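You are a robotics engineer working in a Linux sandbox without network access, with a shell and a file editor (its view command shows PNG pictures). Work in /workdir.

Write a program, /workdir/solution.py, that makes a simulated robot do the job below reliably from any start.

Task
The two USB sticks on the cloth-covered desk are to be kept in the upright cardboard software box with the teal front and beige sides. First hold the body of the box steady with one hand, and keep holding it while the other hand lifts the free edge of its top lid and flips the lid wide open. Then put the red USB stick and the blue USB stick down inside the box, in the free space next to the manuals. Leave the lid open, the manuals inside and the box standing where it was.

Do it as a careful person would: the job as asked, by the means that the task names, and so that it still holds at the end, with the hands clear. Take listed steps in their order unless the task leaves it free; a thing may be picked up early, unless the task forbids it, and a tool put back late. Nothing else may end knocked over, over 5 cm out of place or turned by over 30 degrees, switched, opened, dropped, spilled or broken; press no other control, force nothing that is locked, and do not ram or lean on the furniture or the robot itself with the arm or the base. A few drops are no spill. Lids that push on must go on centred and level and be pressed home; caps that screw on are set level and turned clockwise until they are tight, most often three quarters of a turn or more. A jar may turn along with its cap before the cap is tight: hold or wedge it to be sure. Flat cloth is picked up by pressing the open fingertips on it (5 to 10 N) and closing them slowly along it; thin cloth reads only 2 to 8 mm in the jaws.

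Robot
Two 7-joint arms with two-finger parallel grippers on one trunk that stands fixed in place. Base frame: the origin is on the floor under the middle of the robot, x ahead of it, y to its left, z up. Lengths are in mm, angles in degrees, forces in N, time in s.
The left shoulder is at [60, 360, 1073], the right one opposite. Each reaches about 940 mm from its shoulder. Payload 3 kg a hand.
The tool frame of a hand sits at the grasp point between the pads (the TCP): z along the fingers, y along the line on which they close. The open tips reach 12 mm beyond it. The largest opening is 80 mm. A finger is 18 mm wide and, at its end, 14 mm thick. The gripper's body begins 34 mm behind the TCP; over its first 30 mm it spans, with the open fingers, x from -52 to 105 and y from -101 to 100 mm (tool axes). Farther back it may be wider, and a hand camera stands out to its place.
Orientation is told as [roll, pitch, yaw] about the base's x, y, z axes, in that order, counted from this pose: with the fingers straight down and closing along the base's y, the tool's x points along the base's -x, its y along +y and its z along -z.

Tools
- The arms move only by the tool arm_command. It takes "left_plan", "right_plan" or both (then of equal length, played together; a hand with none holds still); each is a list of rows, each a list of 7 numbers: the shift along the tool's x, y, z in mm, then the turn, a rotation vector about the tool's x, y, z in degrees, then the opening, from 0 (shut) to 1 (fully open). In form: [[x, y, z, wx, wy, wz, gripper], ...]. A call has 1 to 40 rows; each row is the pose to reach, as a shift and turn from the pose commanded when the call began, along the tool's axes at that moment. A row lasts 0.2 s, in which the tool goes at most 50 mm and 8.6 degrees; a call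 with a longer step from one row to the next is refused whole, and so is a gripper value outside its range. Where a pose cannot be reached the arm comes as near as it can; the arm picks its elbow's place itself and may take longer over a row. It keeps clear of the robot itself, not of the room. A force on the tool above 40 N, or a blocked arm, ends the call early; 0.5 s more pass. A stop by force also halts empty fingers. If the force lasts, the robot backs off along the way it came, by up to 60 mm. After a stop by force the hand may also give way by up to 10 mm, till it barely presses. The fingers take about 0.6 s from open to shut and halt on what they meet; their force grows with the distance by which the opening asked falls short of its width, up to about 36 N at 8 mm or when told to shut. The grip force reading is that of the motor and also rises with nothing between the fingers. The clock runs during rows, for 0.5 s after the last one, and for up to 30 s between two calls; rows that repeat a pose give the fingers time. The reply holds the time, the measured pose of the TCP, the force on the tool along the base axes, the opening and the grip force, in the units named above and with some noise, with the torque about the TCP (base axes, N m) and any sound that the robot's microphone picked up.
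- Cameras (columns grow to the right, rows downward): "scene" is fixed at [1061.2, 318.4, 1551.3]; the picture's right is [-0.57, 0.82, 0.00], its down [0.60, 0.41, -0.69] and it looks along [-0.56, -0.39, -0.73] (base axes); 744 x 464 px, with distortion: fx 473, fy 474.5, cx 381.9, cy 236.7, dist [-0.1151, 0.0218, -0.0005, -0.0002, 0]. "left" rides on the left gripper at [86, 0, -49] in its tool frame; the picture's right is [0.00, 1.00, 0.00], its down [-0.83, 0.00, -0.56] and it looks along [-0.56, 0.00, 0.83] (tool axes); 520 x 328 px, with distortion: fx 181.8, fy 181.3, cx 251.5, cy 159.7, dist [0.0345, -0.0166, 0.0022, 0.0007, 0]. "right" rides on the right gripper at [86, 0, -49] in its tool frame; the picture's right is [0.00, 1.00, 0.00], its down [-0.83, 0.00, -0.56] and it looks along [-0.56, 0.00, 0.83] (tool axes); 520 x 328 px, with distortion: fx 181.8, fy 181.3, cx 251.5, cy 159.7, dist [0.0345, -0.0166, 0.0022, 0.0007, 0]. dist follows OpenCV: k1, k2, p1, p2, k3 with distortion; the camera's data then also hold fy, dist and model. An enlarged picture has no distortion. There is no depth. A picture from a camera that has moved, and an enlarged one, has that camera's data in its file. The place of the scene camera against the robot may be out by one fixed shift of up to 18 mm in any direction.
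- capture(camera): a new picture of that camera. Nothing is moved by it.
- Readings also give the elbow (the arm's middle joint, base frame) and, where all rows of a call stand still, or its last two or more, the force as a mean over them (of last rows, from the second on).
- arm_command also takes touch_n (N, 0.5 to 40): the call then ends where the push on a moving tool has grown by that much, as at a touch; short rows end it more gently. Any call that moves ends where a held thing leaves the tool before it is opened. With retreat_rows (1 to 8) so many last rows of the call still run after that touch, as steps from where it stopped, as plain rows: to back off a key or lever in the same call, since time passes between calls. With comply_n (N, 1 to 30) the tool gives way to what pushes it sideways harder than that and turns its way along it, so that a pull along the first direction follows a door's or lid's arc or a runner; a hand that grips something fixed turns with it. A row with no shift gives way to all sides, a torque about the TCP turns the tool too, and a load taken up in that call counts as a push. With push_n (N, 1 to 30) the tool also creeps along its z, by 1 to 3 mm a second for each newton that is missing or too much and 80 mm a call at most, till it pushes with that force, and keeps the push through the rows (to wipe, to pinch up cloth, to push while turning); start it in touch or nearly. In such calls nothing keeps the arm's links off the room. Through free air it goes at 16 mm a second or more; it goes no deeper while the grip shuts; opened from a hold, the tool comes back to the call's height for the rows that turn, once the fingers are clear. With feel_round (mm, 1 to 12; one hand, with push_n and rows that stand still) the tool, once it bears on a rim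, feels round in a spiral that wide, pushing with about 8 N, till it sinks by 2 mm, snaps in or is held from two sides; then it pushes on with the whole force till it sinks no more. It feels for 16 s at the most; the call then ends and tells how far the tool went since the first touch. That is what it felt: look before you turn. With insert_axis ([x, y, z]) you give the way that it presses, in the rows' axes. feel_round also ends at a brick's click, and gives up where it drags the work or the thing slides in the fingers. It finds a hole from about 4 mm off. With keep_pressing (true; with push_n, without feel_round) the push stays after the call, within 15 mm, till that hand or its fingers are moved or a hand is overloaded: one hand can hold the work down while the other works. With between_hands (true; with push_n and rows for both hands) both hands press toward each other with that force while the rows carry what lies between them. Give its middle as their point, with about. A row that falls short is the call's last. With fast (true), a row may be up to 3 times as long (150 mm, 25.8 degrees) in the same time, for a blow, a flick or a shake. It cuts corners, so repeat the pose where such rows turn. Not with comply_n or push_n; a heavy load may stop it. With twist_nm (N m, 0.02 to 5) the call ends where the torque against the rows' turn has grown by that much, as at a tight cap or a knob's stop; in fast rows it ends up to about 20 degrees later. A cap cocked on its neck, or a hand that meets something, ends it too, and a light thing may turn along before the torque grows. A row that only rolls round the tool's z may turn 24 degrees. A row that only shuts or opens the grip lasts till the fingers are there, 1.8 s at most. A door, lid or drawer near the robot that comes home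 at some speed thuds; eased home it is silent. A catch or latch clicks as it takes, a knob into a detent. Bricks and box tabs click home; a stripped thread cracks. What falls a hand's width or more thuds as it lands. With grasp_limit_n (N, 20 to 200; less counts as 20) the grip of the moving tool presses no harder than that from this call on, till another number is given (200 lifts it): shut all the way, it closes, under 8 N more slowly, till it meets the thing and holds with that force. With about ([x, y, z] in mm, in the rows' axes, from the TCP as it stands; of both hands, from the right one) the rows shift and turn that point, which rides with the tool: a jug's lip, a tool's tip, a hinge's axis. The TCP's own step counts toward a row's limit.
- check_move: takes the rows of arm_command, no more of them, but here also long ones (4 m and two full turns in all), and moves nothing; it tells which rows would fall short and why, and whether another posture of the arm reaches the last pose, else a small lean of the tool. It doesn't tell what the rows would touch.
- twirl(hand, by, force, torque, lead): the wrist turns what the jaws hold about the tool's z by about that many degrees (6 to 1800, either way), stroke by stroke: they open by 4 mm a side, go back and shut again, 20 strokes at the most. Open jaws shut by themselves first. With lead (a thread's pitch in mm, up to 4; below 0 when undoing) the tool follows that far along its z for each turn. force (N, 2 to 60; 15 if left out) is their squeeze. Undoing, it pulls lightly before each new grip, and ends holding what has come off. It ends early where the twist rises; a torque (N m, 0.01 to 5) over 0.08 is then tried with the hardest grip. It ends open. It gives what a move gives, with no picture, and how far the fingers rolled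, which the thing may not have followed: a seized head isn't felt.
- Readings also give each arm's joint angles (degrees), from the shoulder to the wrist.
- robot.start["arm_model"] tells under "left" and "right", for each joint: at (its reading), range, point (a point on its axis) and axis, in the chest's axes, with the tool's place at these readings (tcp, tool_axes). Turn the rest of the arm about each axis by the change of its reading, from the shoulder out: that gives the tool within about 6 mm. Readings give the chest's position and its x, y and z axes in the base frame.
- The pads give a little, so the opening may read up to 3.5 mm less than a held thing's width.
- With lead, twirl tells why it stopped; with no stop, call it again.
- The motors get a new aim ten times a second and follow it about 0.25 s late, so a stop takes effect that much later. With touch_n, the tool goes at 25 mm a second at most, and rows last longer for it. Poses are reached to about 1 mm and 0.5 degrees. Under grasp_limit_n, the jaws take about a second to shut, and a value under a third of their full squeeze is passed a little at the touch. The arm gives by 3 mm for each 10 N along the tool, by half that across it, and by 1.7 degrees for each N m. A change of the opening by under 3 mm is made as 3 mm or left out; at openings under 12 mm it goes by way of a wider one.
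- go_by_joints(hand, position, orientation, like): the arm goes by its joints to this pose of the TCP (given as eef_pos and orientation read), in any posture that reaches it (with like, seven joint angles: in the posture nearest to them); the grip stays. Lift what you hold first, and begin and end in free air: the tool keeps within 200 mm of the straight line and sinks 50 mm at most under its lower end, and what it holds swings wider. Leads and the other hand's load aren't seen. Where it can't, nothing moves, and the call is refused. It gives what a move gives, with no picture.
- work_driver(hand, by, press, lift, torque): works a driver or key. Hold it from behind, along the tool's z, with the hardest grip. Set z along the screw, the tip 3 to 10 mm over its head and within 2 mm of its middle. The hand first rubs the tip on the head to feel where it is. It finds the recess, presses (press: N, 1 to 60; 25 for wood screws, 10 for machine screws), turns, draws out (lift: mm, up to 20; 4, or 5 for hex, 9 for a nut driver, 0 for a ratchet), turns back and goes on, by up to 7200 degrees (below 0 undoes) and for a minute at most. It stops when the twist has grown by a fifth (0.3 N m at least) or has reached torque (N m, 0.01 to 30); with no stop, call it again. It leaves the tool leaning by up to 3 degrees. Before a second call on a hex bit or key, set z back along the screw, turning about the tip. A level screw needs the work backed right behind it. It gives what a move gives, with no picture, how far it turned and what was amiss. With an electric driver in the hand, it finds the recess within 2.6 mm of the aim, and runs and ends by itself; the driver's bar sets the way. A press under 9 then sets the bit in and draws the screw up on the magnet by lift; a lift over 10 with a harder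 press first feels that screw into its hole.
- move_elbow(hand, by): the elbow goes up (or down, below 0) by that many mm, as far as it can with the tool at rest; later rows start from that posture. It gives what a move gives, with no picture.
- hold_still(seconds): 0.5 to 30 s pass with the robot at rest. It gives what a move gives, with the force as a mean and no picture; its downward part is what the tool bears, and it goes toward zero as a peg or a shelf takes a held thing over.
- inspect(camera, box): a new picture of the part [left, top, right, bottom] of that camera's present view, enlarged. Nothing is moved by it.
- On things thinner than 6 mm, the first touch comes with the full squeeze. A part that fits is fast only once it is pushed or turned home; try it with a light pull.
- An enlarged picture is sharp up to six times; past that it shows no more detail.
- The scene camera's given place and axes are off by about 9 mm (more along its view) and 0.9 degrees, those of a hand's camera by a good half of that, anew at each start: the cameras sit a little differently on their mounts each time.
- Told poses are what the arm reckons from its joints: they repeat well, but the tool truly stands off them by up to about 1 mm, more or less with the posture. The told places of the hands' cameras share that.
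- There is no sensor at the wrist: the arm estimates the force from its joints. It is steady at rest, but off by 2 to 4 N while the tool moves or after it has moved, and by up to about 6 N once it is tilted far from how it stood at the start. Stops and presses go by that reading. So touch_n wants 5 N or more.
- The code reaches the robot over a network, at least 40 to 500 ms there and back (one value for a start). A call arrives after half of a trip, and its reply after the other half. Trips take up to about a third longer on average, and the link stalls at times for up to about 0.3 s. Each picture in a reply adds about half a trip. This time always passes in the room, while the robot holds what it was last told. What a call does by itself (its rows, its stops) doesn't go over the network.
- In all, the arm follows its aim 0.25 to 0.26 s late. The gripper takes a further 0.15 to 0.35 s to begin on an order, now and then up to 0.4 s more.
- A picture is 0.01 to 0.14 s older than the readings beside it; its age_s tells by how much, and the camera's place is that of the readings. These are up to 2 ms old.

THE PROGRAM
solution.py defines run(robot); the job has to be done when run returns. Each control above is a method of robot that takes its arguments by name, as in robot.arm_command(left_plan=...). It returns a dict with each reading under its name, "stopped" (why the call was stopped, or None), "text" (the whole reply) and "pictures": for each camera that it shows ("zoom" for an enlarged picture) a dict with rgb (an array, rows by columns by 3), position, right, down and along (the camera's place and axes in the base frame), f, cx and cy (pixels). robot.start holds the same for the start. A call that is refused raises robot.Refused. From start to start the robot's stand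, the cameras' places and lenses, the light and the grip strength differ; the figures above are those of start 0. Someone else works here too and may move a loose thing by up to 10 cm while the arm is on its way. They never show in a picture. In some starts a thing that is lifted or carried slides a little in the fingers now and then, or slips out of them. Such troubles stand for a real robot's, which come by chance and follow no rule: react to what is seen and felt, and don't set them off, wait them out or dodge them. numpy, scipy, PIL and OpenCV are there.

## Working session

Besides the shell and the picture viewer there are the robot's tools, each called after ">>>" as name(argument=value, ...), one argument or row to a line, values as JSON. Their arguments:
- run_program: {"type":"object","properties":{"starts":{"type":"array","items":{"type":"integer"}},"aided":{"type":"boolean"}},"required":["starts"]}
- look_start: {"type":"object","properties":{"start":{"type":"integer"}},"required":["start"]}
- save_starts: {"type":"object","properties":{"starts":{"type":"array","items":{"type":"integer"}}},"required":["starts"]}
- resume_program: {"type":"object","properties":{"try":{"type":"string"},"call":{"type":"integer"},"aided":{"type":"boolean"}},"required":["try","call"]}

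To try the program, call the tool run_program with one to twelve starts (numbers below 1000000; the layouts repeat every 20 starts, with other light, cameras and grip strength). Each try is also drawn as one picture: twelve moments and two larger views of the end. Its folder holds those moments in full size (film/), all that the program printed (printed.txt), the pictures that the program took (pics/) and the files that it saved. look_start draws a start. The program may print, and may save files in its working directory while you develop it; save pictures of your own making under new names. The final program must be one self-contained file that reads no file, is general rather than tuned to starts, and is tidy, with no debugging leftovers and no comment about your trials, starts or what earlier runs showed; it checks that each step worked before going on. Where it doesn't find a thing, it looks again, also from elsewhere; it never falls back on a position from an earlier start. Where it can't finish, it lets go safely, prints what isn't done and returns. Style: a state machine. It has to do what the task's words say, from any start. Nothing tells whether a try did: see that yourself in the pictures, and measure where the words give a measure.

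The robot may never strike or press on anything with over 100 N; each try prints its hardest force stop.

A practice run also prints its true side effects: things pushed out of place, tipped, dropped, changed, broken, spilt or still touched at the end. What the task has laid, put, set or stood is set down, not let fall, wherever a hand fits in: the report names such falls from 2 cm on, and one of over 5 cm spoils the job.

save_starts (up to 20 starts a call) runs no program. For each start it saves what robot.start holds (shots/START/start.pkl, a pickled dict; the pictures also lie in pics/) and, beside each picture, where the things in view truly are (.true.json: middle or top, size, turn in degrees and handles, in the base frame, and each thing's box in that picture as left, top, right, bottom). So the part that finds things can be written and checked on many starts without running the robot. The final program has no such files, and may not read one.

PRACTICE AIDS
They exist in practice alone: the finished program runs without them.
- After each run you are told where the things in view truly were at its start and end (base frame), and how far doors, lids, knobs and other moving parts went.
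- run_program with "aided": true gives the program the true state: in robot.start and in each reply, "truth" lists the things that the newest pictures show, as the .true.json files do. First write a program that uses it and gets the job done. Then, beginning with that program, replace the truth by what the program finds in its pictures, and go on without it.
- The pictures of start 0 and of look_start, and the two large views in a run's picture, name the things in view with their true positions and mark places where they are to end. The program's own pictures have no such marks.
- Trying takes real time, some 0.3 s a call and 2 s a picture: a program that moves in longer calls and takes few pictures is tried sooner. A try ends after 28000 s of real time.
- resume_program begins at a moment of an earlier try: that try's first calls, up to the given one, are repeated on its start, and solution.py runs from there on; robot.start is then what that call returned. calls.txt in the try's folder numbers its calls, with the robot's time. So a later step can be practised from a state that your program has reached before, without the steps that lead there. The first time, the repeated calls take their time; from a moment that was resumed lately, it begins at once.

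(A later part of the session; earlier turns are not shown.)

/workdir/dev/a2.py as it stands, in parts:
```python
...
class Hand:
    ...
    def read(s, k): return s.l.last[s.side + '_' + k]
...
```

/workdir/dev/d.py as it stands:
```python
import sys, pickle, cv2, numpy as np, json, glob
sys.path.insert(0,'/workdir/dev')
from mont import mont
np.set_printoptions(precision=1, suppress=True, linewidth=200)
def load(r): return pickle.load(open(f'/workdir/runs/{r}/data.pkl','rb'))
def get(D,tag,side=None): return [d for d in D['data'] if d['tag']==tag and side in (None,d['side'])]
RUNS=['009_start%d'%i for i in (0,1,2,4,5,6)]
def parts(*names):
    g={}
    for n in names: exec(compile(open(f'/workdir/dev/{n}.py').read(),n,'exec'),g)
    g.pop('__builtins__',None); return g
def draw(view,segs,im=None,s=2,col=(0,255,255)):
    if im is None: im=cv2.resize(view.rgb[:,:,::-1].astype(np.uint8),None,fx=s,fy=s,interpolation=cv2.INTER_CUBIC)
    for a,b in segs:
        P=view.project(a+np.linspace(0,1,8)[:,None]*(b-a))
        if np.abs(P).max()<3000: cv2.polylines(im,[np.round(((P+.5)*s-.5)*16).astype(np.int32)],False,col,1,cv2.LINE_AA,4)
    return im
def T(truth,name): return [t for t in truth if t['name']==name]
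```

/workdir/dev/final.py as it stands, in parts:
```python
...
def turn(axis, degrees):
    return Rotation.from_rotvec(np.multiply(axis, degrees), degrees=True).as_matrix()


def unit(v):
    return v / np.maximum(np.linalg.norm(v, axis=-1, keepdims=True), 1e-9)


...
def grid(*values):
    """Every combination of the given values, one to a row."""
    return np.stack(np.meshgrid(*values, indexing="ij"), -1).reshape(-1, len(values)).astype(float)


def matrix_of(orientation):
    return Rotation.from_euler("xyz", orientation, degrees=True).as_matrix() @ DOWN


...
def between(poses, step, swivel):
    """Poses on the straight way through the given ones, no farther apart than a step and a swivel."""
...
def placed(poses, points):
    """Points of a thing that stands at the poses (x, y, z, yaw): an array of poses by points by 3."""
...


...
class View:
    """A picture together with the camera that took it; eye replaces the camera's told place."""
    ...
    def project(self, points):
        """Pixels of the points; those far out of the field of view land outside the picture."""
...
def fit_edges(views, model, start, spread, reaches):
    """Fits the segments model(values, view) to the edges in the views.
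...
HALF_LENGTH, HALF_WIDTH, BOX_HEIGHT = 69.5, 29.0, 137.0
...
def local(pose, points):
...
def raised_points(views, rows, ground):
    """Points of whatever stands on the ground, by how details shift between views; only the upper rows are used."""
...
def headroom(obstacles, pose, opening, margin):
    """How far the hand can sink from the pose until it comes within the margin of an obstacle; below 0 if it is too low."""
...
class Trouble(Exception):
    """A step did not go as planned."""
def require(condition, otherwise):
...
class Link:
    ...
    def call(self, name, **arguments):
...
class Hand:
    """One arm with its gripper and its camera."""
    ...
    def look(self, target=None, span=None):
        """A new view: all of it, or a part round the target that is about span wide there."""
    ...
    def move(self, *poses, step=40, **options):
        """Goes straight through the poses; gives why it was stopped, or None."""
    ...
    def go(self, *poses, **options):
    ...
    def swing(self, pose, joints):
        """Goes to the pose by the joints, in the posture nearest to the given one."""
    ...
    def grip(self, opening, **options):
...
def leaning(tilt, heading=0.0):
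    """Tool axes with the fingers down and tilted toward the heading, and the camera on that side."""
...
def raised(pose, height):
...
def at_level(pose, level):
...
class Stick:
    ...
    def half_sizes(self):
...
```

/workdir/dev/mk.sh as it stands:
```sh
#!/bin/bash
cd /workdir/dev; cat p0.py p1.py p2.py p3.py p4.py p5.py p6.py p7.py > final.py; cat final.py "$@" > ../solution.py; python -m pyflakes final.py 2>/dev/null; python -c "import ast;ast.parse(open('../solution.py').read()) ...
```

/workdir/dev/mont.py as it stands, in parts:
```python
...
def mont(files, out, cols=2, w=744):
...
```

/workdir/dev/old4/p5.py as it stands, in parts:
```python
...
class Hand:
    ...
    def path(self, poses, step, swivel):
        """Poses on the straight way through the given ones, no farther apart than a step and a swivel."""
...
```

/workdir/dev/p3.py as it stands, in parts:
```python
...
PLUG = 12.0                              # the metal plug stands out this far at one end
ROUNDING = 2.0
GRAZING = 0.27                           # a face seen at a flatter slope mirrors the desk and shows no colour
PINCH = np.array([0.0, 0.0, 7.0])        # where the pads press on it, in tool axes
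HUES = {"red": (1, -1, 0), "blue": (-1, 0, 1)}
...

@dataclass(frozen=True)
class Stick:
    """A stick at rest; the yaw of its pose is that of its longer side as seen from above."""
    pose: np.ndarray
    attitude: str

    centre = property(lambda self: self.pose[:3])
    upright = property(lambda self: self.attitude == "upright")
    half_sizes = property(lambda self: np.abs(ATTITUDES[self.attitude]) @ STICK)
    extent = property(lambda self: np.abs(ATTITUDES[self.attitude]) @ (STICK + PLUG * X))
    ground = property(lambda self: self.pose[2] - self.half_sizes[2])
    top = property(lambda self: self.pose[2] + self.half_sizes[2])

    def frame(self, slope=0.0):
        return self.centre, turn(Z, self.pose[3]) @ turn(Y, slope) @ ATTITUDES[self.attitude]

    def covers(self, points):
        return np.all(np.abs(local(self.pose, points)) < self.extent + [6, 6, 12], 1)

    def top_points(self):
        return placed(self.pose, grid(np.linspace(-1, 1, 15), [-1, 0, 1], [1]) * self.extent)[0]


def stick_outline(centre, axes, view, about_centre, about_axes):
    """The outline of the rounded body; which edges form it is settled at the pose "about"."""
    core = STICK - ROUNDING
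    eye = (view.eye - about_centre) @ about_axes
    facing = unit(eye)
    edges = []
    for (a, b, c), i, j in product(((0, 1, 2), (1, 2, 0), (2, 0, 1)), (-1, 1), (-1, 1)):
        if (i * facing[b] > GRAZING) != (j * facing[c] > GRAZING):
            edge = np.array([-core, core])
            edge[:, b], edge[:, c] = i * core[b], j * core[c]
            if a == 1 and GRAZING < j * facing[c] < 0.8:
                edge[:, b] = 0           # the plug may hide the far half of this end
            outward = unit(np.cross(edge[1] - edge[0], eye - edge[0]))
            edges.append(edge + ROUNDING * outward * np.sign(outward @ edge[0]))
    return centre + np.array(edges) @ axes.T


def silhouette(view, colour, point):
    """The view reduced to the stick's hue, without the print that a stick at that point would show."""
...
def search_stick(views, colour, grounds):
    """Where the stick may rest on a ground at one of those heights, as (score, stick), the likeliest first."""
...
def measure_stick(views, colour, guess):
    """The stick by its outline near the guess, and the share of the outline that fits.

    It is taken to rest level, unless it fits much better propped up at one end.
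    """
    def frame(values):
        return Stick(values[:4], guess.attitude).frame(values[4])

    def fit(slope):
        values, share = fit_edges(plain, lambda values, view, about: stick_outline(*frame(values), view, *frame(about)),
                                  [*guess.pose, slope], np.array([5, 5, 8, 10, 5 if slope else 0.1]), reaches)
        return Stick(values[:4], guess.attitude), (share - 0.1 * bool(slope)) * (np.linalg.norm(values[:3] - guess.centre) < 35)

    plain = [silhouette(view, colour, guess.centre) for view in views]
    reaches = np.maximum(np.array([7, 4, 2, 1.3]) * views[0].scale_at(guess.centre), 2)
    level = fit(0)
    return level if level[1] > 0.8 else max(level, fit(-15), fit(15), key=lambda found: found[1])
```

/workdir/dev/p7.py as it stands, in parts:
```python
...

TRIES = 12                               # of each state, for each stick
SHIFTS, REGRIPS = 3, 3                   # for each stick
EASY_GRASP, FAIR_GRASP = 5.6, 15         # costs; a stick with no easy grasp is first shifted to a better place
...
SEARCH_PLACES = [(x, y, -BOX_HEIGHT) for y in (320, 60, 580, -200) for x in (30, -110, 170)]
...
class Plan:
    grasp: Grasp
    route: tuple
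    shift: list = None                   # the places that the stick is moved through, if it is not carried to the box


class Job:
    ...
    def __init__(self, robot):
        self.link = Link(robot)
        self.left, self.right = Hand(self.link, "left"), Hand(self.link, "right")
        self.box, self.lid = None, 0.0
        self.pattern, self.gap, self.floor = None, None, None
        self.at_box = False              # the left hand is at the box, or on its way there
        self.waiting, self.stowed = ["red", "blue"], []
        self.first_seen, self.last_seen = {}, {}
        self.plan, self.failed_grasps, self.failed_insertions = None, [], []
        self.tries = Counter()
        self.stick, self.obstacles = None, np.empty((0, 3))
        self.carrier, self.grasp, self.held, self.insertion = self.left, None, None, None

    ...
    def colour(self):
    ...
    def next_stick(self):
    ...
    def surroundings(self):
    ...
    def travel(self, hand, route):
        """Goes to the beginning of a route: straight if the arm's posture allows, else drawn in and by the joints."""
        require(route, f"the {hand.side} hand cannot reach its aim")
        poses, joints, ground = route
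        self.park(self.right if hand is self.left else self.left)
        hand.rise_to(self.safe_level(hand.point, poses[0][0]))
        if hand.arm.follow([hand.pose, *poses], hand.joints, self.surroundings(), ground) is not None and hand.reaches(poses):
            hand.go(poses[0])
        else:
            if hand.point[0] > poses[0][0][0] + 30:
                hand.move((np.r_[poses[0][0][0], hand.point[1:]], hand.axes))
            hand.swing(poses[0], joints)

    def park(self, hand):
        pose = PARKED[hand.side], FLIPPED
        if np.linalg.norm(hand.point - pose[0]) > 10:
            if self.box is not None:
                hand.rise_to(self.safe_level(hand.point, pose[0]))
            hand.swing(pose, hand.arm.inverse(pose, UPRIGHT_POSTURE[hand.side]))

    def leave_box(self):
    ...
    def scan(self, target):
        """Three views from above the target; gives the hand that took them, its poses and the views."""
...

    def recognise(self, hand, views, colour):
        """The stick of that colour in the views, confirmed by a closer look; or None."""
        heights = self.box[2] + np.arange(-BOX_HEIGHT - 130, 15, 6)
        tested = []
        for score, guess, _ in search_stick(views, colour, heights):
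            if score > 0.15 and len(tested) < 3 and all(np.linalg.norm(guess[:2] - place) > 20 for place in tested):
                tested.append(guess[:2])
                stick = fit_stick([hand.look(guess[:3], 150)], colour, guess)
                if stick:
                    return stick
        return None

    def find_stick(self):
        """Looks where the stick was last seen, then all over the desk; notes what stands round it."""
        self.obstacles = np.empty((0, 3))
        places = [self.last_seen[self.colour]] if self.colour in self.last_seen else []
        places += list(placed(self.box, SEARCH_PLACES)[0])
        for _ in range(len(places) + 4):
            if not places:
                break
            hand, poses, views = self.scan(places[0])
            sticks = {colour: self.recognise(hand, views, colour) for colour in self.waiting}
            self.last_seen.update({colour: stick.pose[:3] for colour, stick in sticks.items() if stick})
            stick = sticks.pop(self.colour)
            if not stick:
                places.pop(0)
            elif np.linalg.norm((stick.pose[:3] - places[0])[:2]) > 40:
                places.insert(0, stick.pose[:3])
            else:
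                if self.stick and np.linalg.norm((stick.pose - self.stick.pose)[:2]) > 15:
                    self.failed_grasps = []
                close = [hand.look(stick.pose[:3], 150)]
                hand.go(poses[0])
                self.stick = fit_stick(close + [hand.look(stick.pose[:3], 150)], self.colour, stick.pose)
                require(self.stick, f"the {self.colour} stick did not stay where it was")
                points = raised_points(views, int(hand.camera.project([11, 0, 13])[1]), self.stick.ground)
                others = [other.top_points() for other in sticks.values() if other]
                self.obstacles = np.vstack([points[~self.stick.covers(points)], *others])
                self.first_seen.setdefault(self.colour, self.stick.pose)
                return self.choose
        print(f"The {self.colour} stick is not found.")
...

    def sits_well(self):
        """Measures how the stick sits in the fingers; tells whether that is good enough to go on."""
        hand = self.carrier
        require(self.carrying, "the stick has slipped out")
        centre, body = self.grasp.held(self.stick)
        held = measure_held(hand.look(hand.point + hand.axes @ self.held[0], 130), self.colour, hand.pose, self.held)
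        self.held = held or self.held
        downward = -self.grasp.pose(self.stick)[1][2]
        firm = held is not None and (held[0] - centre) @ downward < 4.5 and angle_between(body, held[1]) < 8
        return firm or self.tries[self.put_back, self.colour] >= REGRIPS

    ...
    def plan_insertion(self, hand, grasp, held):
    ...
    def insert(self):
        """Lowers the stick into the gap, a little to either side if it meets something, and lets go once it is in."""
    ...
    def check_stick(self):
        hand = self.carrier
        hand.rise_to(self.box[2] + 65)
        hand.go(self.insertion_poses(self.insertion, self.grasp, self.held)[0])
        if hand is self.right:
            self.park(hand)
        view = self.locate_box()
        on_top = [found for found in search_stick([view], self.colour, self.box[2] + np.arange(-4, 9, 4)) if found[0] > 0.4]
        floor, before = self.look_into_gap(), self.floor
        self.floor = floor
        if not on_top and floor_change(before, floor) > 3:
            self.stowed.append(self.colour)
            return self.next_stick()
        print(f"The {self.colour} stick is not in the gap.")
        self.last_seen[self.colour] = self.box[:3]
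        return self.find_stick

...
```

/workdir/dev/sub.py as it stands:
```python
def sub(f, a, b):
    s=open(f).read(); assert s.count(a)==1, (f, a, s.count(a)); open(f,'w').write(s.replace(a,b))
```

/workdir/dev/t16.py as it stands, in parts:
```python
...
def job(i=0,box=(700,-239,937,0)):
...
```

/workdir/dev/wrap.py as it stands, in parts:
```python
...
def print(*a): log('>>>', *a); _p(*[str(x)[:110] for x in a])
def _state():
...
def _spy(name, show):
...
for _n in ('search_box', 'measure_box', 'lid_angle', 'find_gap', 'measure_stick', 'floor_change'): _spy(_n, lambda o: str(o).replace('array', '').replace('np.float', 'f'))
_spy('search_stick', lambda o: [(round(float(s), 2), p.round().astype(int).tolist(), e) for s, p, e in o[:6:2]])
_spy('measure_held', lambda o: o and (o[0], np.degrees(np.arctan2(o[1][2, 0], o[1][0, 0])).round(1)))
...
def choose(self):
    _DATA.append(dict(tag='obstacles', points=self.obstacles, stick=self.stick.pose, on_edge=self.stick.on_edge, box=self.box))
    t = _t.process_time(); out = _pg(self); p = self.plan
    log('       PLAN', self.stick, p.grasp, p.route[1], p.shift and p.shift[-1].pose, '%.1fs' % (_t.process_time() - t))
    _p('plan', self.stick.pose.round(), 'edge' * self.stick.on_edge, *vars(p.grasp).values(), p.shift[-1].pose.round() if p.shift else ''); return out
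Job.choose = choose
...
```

```bash
cd /workdir/dev; cat > t46.py <<'E'
from d import *
for n in 'p0 p1 p2 p3'.split(): exec(open(n+'.py').read())
def view(DD,d):
    r=d['read']; s=d['side']; return View(d['cam'], np.array(r[s+'_eef_pos'])+matrix_of(r[s+'_orientation'])@DD['mount'][s])
ims=[]
for run,i,col,S in (('022_start111',40,'red',Stick(np.array([715,-62,762,45.]),'on edge')),('021_start15',36,'red',Stick(np.array([630,-116,809,0.]),'on edge')),('022_start106',106,'blue',Stick(np.array([668,-83,761,88.]),'flat'))):
    DD=load(run); d=DD['data'][i]; v=view(DD,d); print(d['tag'],[t for t in d['truth'] if t['name']=='usb stick'][:2], unit((v.eye-S.centre)@S.frame()[1]).round(2).tolist())
    for GRAZING in (0.1,0.27,0.5):
        s,share=measure_stick([v],col,S); print('  ',GRAZING,s.pose,share)
    GRAZING=0.27
    ims.append(draw(v,stick_outline(*S.frame(),v,*S.frame()),s=1))
    p=silhouette(v,col,S.centre); ims.append(np.clip(np.dstack([p.soft[...,0]*3-250,p.soft[...,1]*.7,p.soft[...,1]*.7]),0,255).astype(np.uint8))
mont([cv2.resize(i,(520,328)) for i in ims[::2]+ims[1::2]],'m.png',3,440)
E
python t46.py; grep -n -A2 "^  \[10[4-7]\]" ../runs/022_start106/log.txt | cut -c1-150
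```

```text
find_stick.recognise [{'name': 'usb stick', 'centre': [719.0, -57.0, 762.0], 'size': [19.0, 10.0, 54.0], 'yaw': -149.0, 'tilt': 90, 'foot_top_z': [753.0, 772.0]}, {'name': 'usb stick', 'centre': [575.0, 180.0, 755.0], 'size': [19.0, 10.0, 54.0], 'yaw': -90.0, 'tilt': 90, 'foot_top_z': [750.0, 760.0]}] [-0.04, 0.99, -0.11]
   0.1 [714.4 -62.  764.6  48.9] 1.0
   0.27 [714.6 -62.  764.   49. ] 0.8333333
   0.5 [714.6 -62.  764.   49. ] 0.8333333
pick [{'name': 'usb stick', 'centre': [637.0, -116.0, 809.0], 'size': [19.0, 10.0, 54.0], 'yaw': -13.0, 'tilt': 90, 'foot_top_z': [800.0, 819.0]}, {'name': 'usb stick', 'centre': [575.0, 180.0, 755.0], 'size': [19.0, 10.0, 54.0], 'yaw': -90.0, 'tilt': 90, 'foot_top_z': [750.0, 760.0]}] [-0.0, 0.95, 0.31]
   0.1 [ 630.1 -116.8  810.8    0.4] 0.65253997
   0.27 [ 630.1 -116.8  810.8    0.4] 0.65253997
   0.5 [ 630.1 -116.1  809.5    0.4] 0.9917858
pick [{'name': 'usb stick', 'centre': [727.0, -261.0, 831.0], 'size': [19.0, 10.0, 54.0], 'yaw': 1.0, 'tilt': 0, 'foot_top_z': [804.0, 858.0]}, {'name': 'usb stick', 'centre': [670.0, -77.0, 758.0], 'size': [19.0, 10.0, 54.0], 'yaw': -1.0, 'tilt': 96, 'foot_top_z': [750.0, 765.0]}] [-0.27, -0.02, 0.96]
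   0.1 [669.1 -78.2 757.3  87.3] 0.76956517
   0.27 [669.1 -78.2 757.3  87.3] 0.76956517
   0.5 [669.1 -78.2 757.3  87.3] 0.76956517
415:  [104] find_stick inspect left
416-       measure_stick (([668.3, -83.2, 761.1,  88.2]), f32(0.8603249)) 0.1s
417-       measure_stick (([664.1, -83.1, 756.8,  88.7]), f32(0.49778858)) 0.4s
--
423:  [106] pick inspect left
424-       measure_stick (([669.1, -78.2, 757.3,  87.3]), f32(0.76956517)) 0.2s
425-t=576.7 pick ar l [669.2 -68.5 792.3] [ 0 28 87] F [-2  0  1] o 35.0 e [ 299  176 1199]  
426:  [107] pick inspect left
427-       measure_stick (([669.6, -75.5, 754.4,  85.9]), f32(0.6603016)) 0.2s
428->>> pick: the blue stick is no longer where it was
```

View /workdir/dev/m.png

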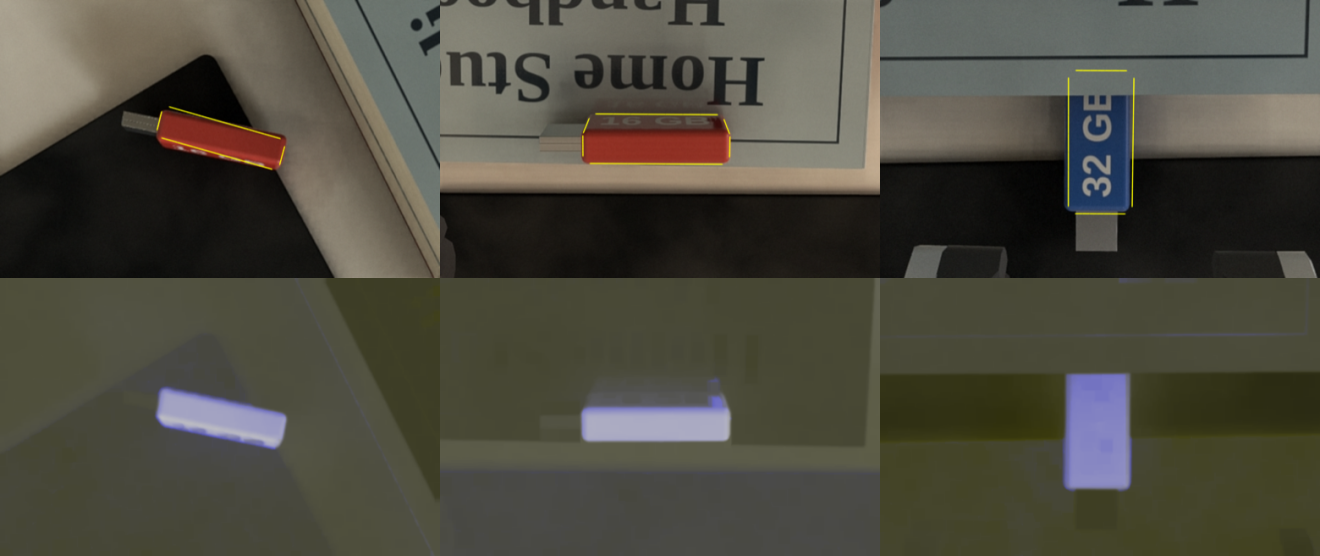

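```bash
cd /workdir/dev; python - <<'E'
from sub import sub
sub('p3.py','''GRAZING = 0.27                           # a face seen at a flatter slope mirrors the desk and shows no colour
''','')
sub('p3.py','''def stick_outline(centre, axes, view, about_centre, about_axes):
    """The outline of the rounded body; which edges form it is settled at the pose "about"."""
''','''def stick_outline(centre, axes, view, about_centre, about_axes, grazing=0.27):
    """The outline of the rounded body; which edges form it is settled at the pose "about".

    A face that is seen at a slope under grazing mirrors its surroundings and shows no colour.
    """
''')
sub('p3.py','(i * facing[b] > GRAZING) != (j * facing[c] > GRAZING)','(i * facing[b] > grazing) != (j * facing[c] > grazing)')
sub('p3.py','GRAZING < j * facing[c] < 0.8','grazing < j * facing[c] < 0.8')
sub('p3.py','''    def fit(slope):
        values, share = fit_edges(plain, lambda values, view, about: stick_outline(*frame(values), view, *frame(about)),
''','''    def fit(slope, **options):
        values, share = fit_edges(plain, lambda values, view, about: stick_outline(*frame(values), view, *frame(about), **options),
''')
sub('p3.py','''    level = fit(0)
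    return level if level[1] > 0.8 else max(level, fit(-15), fit(15), key=lambda found: found[1])

''','''    usual = fit(0)
    if usual[1] > 0.85:
        return usual
    return max(usual, fit(0, grazing=0.1), fit(0, grazing=0.5), fit(-15), fit(15), key=lambda found: found[1])


def fit_stick(views, colour, guess):
    """The stick near the guess, flat or on edge as its outline tells, unless it is upright; None if it is not there."""
    guesses = [guess] if guess.upright else [Stick(guess.pose, "flat"), Stick(guess.pose, "on edge")]
    stick, share = max((measure_stick(views, colour, one) for one in guesses), key=lambda found: found[1])
    return replace(stick, pose=np.r_[stick.centre, (stick.pose[3] + 90) % 180 - 90]) if share > 0.7 else None

''')
s=open('p6.py').read()
a=s.index('@dataclass(frozen=True)\nclass Stick'); b=s.index('@dataclass(frozen=True)\nclass Insertion')
s=s[:a]+'''@dataclass(frozen=True)
class Grasp:
    """A way to take a stick, tilted so that it will point into the gap."""
    side: str
    quarter: int                         # the heading, in quarter turns from the stick's; odd: across its longer side
    tilt: float
    skew: float
    roll: float
    behind: float                        # from the stick's middle back to the hand

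    def by_ends(self, stick):
        return self.quarter % 2 == 1 and not stick.upright

    def suits(self, stick):
        """Whether both pads get enough of the stick."""
        if stick.upright or self.by_ends(stick):
            return self.behind in (2, 8) and not self.roll and abs(self.skew) < 10 and (stick.upright or self.tilt > 25)
        return self.behind in (10, -10, 18) or (self.behind == 24 and self.tilt > 25 and not self.roll)

    def width(self, stick):
        return 2 * stick.half_sizes[1 - self.quarter % 2] + PLUG * self.by_ends(stick)

    def opening(self, stick):
        return 80 if self.by_ends(stick) else self.width(stick) + 17

    def heading(self, stick):
        return stick.pose[3] + 90 * self.quarter

    def pose(self, stick):
        """The hand's pose when its fingertips touch the ground beside the stick, or flank the top of an upright one."""
        axes = turn(Z, self.heading(stick) + self.skew) @ turn(X, self.roll) @ leaning(self.tilt)
        tips = grid([-9, 9], np.array([-1, 1]) * (self.opening(stick) / 2 + 12), [12]) @ axes.T
        behind = self.behind * np.sign(self.tilt) * turn(Z, self.heading(stick)) @ X
        level = stick.top - 17 if stick.upright else stick.ground
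        return np.r_[stick.pose[:2] - behind[:2], level - tips[:, 2].min()], axes

    def held(self, stick):
        """The stick's centre and axes in tool axes, once the pads have drawn it straight."""
        point, axes = replace(self, skew=0).pose(stick)
        centre, body = stick.frame()
        return (centre - point) @ axes * [1, 0, 1], axes.T @ body


def grasps(stick, nearer_side, failed):
    """All grasps as (cost, grasp, margin to keep from other things), the best first and those like failed ones later."""
    choices = []
    for *values, margin in product(("left", "right"), range(4), (28, 35, 20, 40, 12, 4, -20), (0, 8, -8, 16, -16),
                                   (0, 6, -6, 10, -10), (10, 2, 8, -10, 18, 24), (10, 6, 3)):
        grasp = Grasp(*values)
        if grasp.suits(stick):
            cost = (abs(abs(grasp.tilt) - 29) / 8 + abs(grasp.skew) / 10 + abs(grasp.roll) + 20 / margin + 2 * (grasp.tilt < 0)
                    + 5 * (grasp.behind not in (2, 10)) + 2 * (grasp.behind > 20) + 4 * grasp.by_ends(stick)
                    + 5 * (grasp.side != nearer_side) - np.cos(np.radians(grasp.heading(stick))) + 4 * (margin < 5))
            cost += sum(1.5 + 3 * (other.tilt == grasp.tilt) for other in failed if (other.side, other.quarter) == (grasp.side, grasp.quarter))
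            choices.append((cost, grasp, margin))
    return sorted(choices, key=lambda choice: choice[0])


'''+s[b:]
open('p6.py','w').write(s)

s=open('p7.py').read()
a=s.index('    def recognise(self'); b=s.index('    def sits_well(self')
s=s[:a]+'''    def recognise(self, hand, views, colour):
        """The stick of that colour in the views, confirmed by a closer look; or None."""
        desk = min((stick.ground for stick, _ in self.first_seen.values()), default=np.inf)
        tested = []
        for score, guess in search_stick(views, colour, self.box[2] + np.arange(-BOX_HEIGHT - 135, 10, 6)):
            # From above, an upright stick looks like a key of the keyboard; but it reaches higher over the desk.
            likely = score > 1.8 and guess.ground > desk - 12 if guess.upright else score > 0.5
            new = all(np.linalg.norm((guess.centre - other.centre)[:2]) > 20 or guess.upright != other.upright for other in tested)
            if likely and new and len(tested) < 3:
                tested.append(guess)
                stick = fit_stick([hand.look(guess.centre, 150)], colour, guess)
                if stick:
                    return stick
        return None

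    def find_stick(self):
        """Looks where the stick was last seen, then all over the desk."""
        self.obstacles = np.empty((0, 3))
        places = [self.last_seen[self.colour]] if self.colour in self.last_seen else []
        places += list(placed(self.box, SEARCH_PLACES)[0])
        for _ in range(len(places) + 4):
            if not places:
                break
            hand, poses, views = self.scan(places[0])
            sticks = {colour: self.recognise(hand, views, colour) for colour in self.waiting}
            self.last_seen.update({colour: stick.centre for colour, stick in sticks.items() if stick})
            stick = sticks.pop(self.colour)
            if not stick:
                places.pop(0)
            elif np.linalg.norm((stick.centre - places[0])[:2]) > 40:
                places.insert(0, stick.centre)
            else:
                if self.stick and np.linalg.norm((stick.centre - self.stick.centre)[:2]) > 15:
                    self.failed_grasps = []
                close = [hand.look(stick.centre, 150)]
                hand.go(poses[0])
                self.stick = fit_stick(close + [hand.look(stick.centre, 150)], self.colour, stick)
                require(self.stick, f"the {self.colour} stick did not stay where it was")
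                points = raised_points(views, int(hand.camera.project([11, 0, 13])[1]), self.stick.ground)
                others = [other.top_points() for other in sticks.values() if other]
                self.obstacles = np.vstack([points[~self.stick.covers(points)], *others])
                self.first_seen.setdefault(self.colour, (self.stick, self.obstacles))
                return self.choose
        print(f"The {self.colour} stick is not found.")
        return self.next_stick()

    def obstacles_near(self, stick):
        points = self.surroundings()
        return points[(np.linalg.norm(points[:, :2] - stick.pose[:2], axis=1) < 330) & (points[:, 2] > stick.ground + 7)]

    def feasible_grasps(self, most, places):
        """The grasps up to that cost that can hold the stick at each of the places, with their routes; the best first."""
        stick, obstacles, tested = self.stick, list(map(self.obstacles_near, places)), set()
        for cost, grasp, margin in grasps(stick, "left" if local(self.box, stick.centre)[1] > -40 else "right", self.failed_grasps):
            if cost > most:
                return
            hand, poses = getattr(self, grasp.side), [grasp.pose(place) for place in places]
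            if grasp not in tested and all(map(hand.arm.within_reach, poses)):
                if all(headroom(points, pose, grasp.opening(stick), margin) > 0 for points, pose in zip(obstacles, poses)):
                    tested.add(grasp)
                    route = self.route(hand, poses if len(poses) == 1 else self.hop(grasp, *poses), min(place.ground for place in places))
                    if route:
                        yield grasp, route

    def hop(self, grasp, start, end):
        """The poses that take a held stick from start to end, just high enough to clear what lies between."""
        obstacles, opening = self.obstacles_near(self.stick), grasp.width(self.stick)
        level = 10 + max(pose[0][2] - min(headroom(obstacles, pose, opening, 3), 0) for pose in between([start, end], 10, 8))
        return [start, at_level(start, level), at_level(end, level), end]

    def plan_carry(self, most):
        for grasp, route in self.feasible_grasps(most, [self.stick]):
            if self.plan_insertion(getattr(self, grasp.side), grasp, grasp.held(self.stick)):
                return Plan(grasp, route)
        return None

    def plan_shift(self):
        """A plan to move the stick back to where it lay at first, or part of that way over the desk; or None."""
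        home, obstacles = self.first_seen[self.colour]
        back = home.pose - self.stick.pose
        back[2:] = home.ground - self.stick.ground, (back[3] + 90) % 180 - 90
        if self.tries[self.shift, self.colour] >= SHIFTS or np.linalg.norm(back) < 20:
            return None
        self.obstacles = np.r_[self.obstacles, obstacles[~self.stick.covers(obstacles)]]
        ways = [back * [1, 1, 0, 1] * part for part in (1, 0.7, 0.4)] if abs(back[2]) < 16 else [back, back * [1, 1, 1, 0]]
        for most, way in product((FAIR_GRASP, np.inf), ways):
            place = replace(self.stick, pose=self.stick.pose + way)
            for grasp, route in self.feasible_grasps(most, [self.stick, place]):
                return Plan(grasp, route, place)
        return None

    def choose(self):
        self.plan = self.plan_carry(np.inf if self.stick.upright else EASY_GRASP) or self.plan_shift() or self.plan_carry(np.inf)
        require(self.plan, f"no grasp reaches the {self.colour} stick")
        return self.pick

    def pick(self):
        grasp, planned = self.plan.grasp, self.stick
        hand = self.carrier = getattr(self, grasp.side)
        self.failed_grasps.append(grasp)
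        self.travel(hand, self.plan.route)
        self.grasp, hand.asked_opening = grasp, grasp.opening(self.stick)
        for height in (70, 30 if planned.upright else 25):
            hand.go(raised(grasp.pose(self.stick), height), touch_n=10)
            stick, share = measure_stick([hand.look(self.stick.centre, 130)], self.colour, self.stick)
            off = stick.pose - planned.pose
            require(share > 0.6 and np.linalg.norm(off[:2]) < 8 and abs(off[3]) < 10, f"the {self.colour} stick is no longer where it was")
            self.stick = stick
        pose = grasp.pose(self.stick)
        hand.go(raised(pose, 12), step=5, touch_n=8)
        hand.move(pose if planned.upright else raised(pose, -6), step=1, touch_n=6)
        require(hand.point[2] < pose[0][2] + 5, "the fingertips did not come down beside the stick")
        if grasp.roll:
            hand.move(raised(hand.pose, -abs(grasp.roll) / 6))       # the lower finger rises as it closes
        hand.grip(0, grasp_limit_n=200)
        if abs(hand.opening - grasp.width(self.stick)) > 3.5:
            hand.grip(grasp.opening(self.stick))
            raise Trouble("the fingers did not close on the stick")
        self.failed_grasps.pop()
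        self.held, self.failed_insertions = grasp.held(self.stick), []
        return self.shift if self.plan.shift else self.carry

    def shift(self):
        *way, end = self.hop(self.grasp, self.carrier.pose, self.grasp.pose(self.plan.shift))
        self.carrier.go(*way[1:], raised(end, 10), step=5, touch_n=10)
        self.stick = self.plan.shift
        return self.set_down()

    def set_down(self):
        self.carrier.move(raised(self.grasp.pose(self.stick), -14), step=1.5, touch_n=6)
        self.carrier.grip(self.grasp.opening(self.stick))
        self.carrier.move(raised(self.carrier.pose, 30), step=8)
        self.last_seen[self.colour] = self.stick.centre
        return self.find_stick

'''+s[b:]
open('p7.py','w').write(s)
sub('p7.py','''    shift: list = None                   # the places that the stick is moved through, if it is not carried to the box''','''    shift: Stick = None                  # where the stick is set down, if it is not carried to the box''')
sub('p7.py','''        self.first_seen, self.last_seen = {}, {}
''','''        self.first_seen = {}             # by colour: the stick and the obstacles round it
        self.last_seen = {}              # by colour: a point
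''')
sub('p7.py','''[found for found in search_stick([view], self.colour, self.box[2] + np.arange(-4, 9, 4)) if found[0] > 0.4]''','''[stick for score, stick in search_stick([view], self.colour, self.box[2] + np.arange(-9, 4, 4)) if score > 0.4 and not stick.upright]''')
sub('p7.py','''            hand.swing(poses[0], joints)

''','''            try:
                hand.swing(poses[0], joints)
            except Trouble:
                if self.carrying:
                    raise
                self.park(hand)
                hand.swing(poses[0], joints)

''')
sub('p7.py','TRIES = 12 ','TRIES = 20 ')
sub('p7.py','SHIFTS, REGRIPS = 3, 3 ','SHIFTS, REGRIPS = 8, 4 ')
s=open('wrap.py').read()
s=s.replace("_spy('search_stick', lambda o: [(round(float(s), 2), p.round().astype(int).tolist(), e) for s, p, e in o[:6:2]])","_spy('search_stick', lambda o: [(round(float(s), 2), p.pose.round().astype(int).tolist(), p.attitude) for s, p in o[:6:2]])")
s=s.replace("on_edge=self.stick.on_edge","attitude=self.stick.attitude").replace("p.shift[-1].pose","p.shift.pose").replace("'edge' * self.stick.on_edge","self.stick.attitude")
open('wrap.py','w').write(s)
E
./mk.sh wrap.py; grep -n "on_edge\|lying\|by_ends\|GRAZING" final.py
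```

```text
1440 final.py
856:    def by_ends(self, stick):
861:        if stick.upright or self.by_ends(stick):
866:        return 2 * stick.half_sizes[1 - self.quarter % 2] + PLUG * self.by_ends(stick)
869:        return 80 if self.by_ends(stick) else self.width(stick) + 17
897:                    + 5 * (grasp.behind not in (2, 10)) + 2 * (grasp.behind > 20) + 4 * grasp.by_ends(stick)
```

```bash
cd /workdir/dev; python - <<'E'
from sub import sub
sub('p7.py','''        level = 10 + max(pose[0][2] - min(headroom(obstacles, pose, opening, 3), 0) for pose in between([start, end], 10, 8))
''','''        level = max(pose[0][2] - min(headroom(obstacles, pose, opening, 3), 0) for pose in between([start, end], 10, 8))
        level += 45 if self.stick.upright else 10
''')
E
cat > x6.py <<'E'

import os as _os
_rng = np.random.default_rng(int.from_bytes(_os.urandom(4), 'little')); _done = Counter()
_send = Hand.send
def send(self, path, command='arm_command', **options):
    j = _JOB[0]; st = _state()
    p = {'carry.travel': 0.6, 'insert': 0.55, 'carry': 0.05}.get(st, 0)
    if command == 'arm_command' and self is j.carrier and j.carrying and len(path) >= 3 and not options and _done[j.colour] < 3 and _rng.random() < p:
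        _done[j.colour] += 1
        k = int(_rng.integers(0, len(path) - 1)); point, axes = self.pose
        rows = [[*(q - point) @ axes, *Rotation.from_matrix(axes.T @ a).as_rotvec(degrees=True), 0 if i < k else min(self.opening + 8, 80) / 80] for i, (q, a) in enumerate(path[:k + 3])]
        self.link.call(command, **{f"{self.side}_plan": np.array(rows).tolist()})
        self.grip(0)
        _p('DROP', st, (self.point - j.box[:3]).round())
        return {'stopped': 'dropped'}
    return _send(self, path, command, **options)
Hand.send = send
E
./mk.sh wrap.py x6.py; cat > t47.py <<'E'
from t16 import *
j=job(15,(650,-289,937,0))
home=Stick(np.array([809,-50,755,0.]),'flat'); j.first_seen['red']=(home,j.obstacles); all_obs=j.obstacles
for s in (home,Stick(np.array([708,-150,783,0.]),'upright'),Stick(np.array([708,-140,783,0.]),'upright'),Stick(np.array([678,-163,833,0.]),'upright'),Stick(np.array([625,-68,786,0.]),'upright'),Stick(np.array([675,-225,805,-64.]),'flat'),Stick(np.array([640,-243,805,0.]),'flat'),Stick(np.array([708,-144,755,0.]),'flat'),Stick(np.array([630,-166,809,0.]),'on edge'),Stick(np.array([660,-280,937,20.]),'flat'),Stick(np.array([660,-320,948,20.]),'flat'),Stick(np.array([834,-135,755,-6.]),'flat')):
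    j.stick=s; j.obstacles=all_obs[all_obs[:,2]>s.ground+12]; t=time.time()
    try: j.choose(); p=j.plan; print(s.pose,s.attitude,*vars(p.grasp).values(),p.shift and p.shift.pose,[round(q[0][2]) for q in p.route[0]],'%.1f'%(time.time()-t))
    except Trouble as e: print(s.pose,s.attitude,e,'%.1f'%(time.time()-t))
E
python t47.py
```

```text
1441 final.py
[809. -50. 755.   0.] flat left 0 28 8 0 10 None [997, 765] 0.2
[ 708. -150.  783.    0.] upright no grasp reaches the red stick 17.3
[ 708. -140.  783.    0.] upright right 3 28 0 0 8 None [1097, 802] 1.7
[ 678. -163.  833.    0.] upright left 3 35 0 0 2 None [1097, 852] 0.4
[625. -68. 786.   0.] upright left 0 40 0 0 2 None [997, 805] 1.1
[ 675. -225.  805.  -64.] flat left 2 -20 -8 0 18 [809. -50. 755.   0.] [1097, 814, 824, 824, 764] 3.7
[ 640. -243.  805.    0.] flat no grasp reaches the red stick 14.6
[ 708. -144.  755.    0.] flat left 3 28 0 0 8 [ 748.4 -106.4  755.     0. ] [1097, 765, 775, 775, 765] 49.6
[ 630. -166.  809.    0.] on edge left 3 40 8 0 8 [809.  -50.  759.2   0. ] [1097, 815, 825, 825, 765] 0.8
[ 660. -280.  937.   20.] flat right 0 20 0 0 10 [809. -50. 755.   0.] [1097, 946, 956, 956, 764] 0.2
[ 660. -320.  948.   20.] flat right 0 20 8 0 10 [809. -50. 755.   0.] [1097, 957, 967, 967, 764] 0.3
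[ 834. -135.  755.   -6.] flat right 0 20 0 0 10 [809. -50. 755.   0.] [1097, 764, 774, 774, 764] 0.2
```

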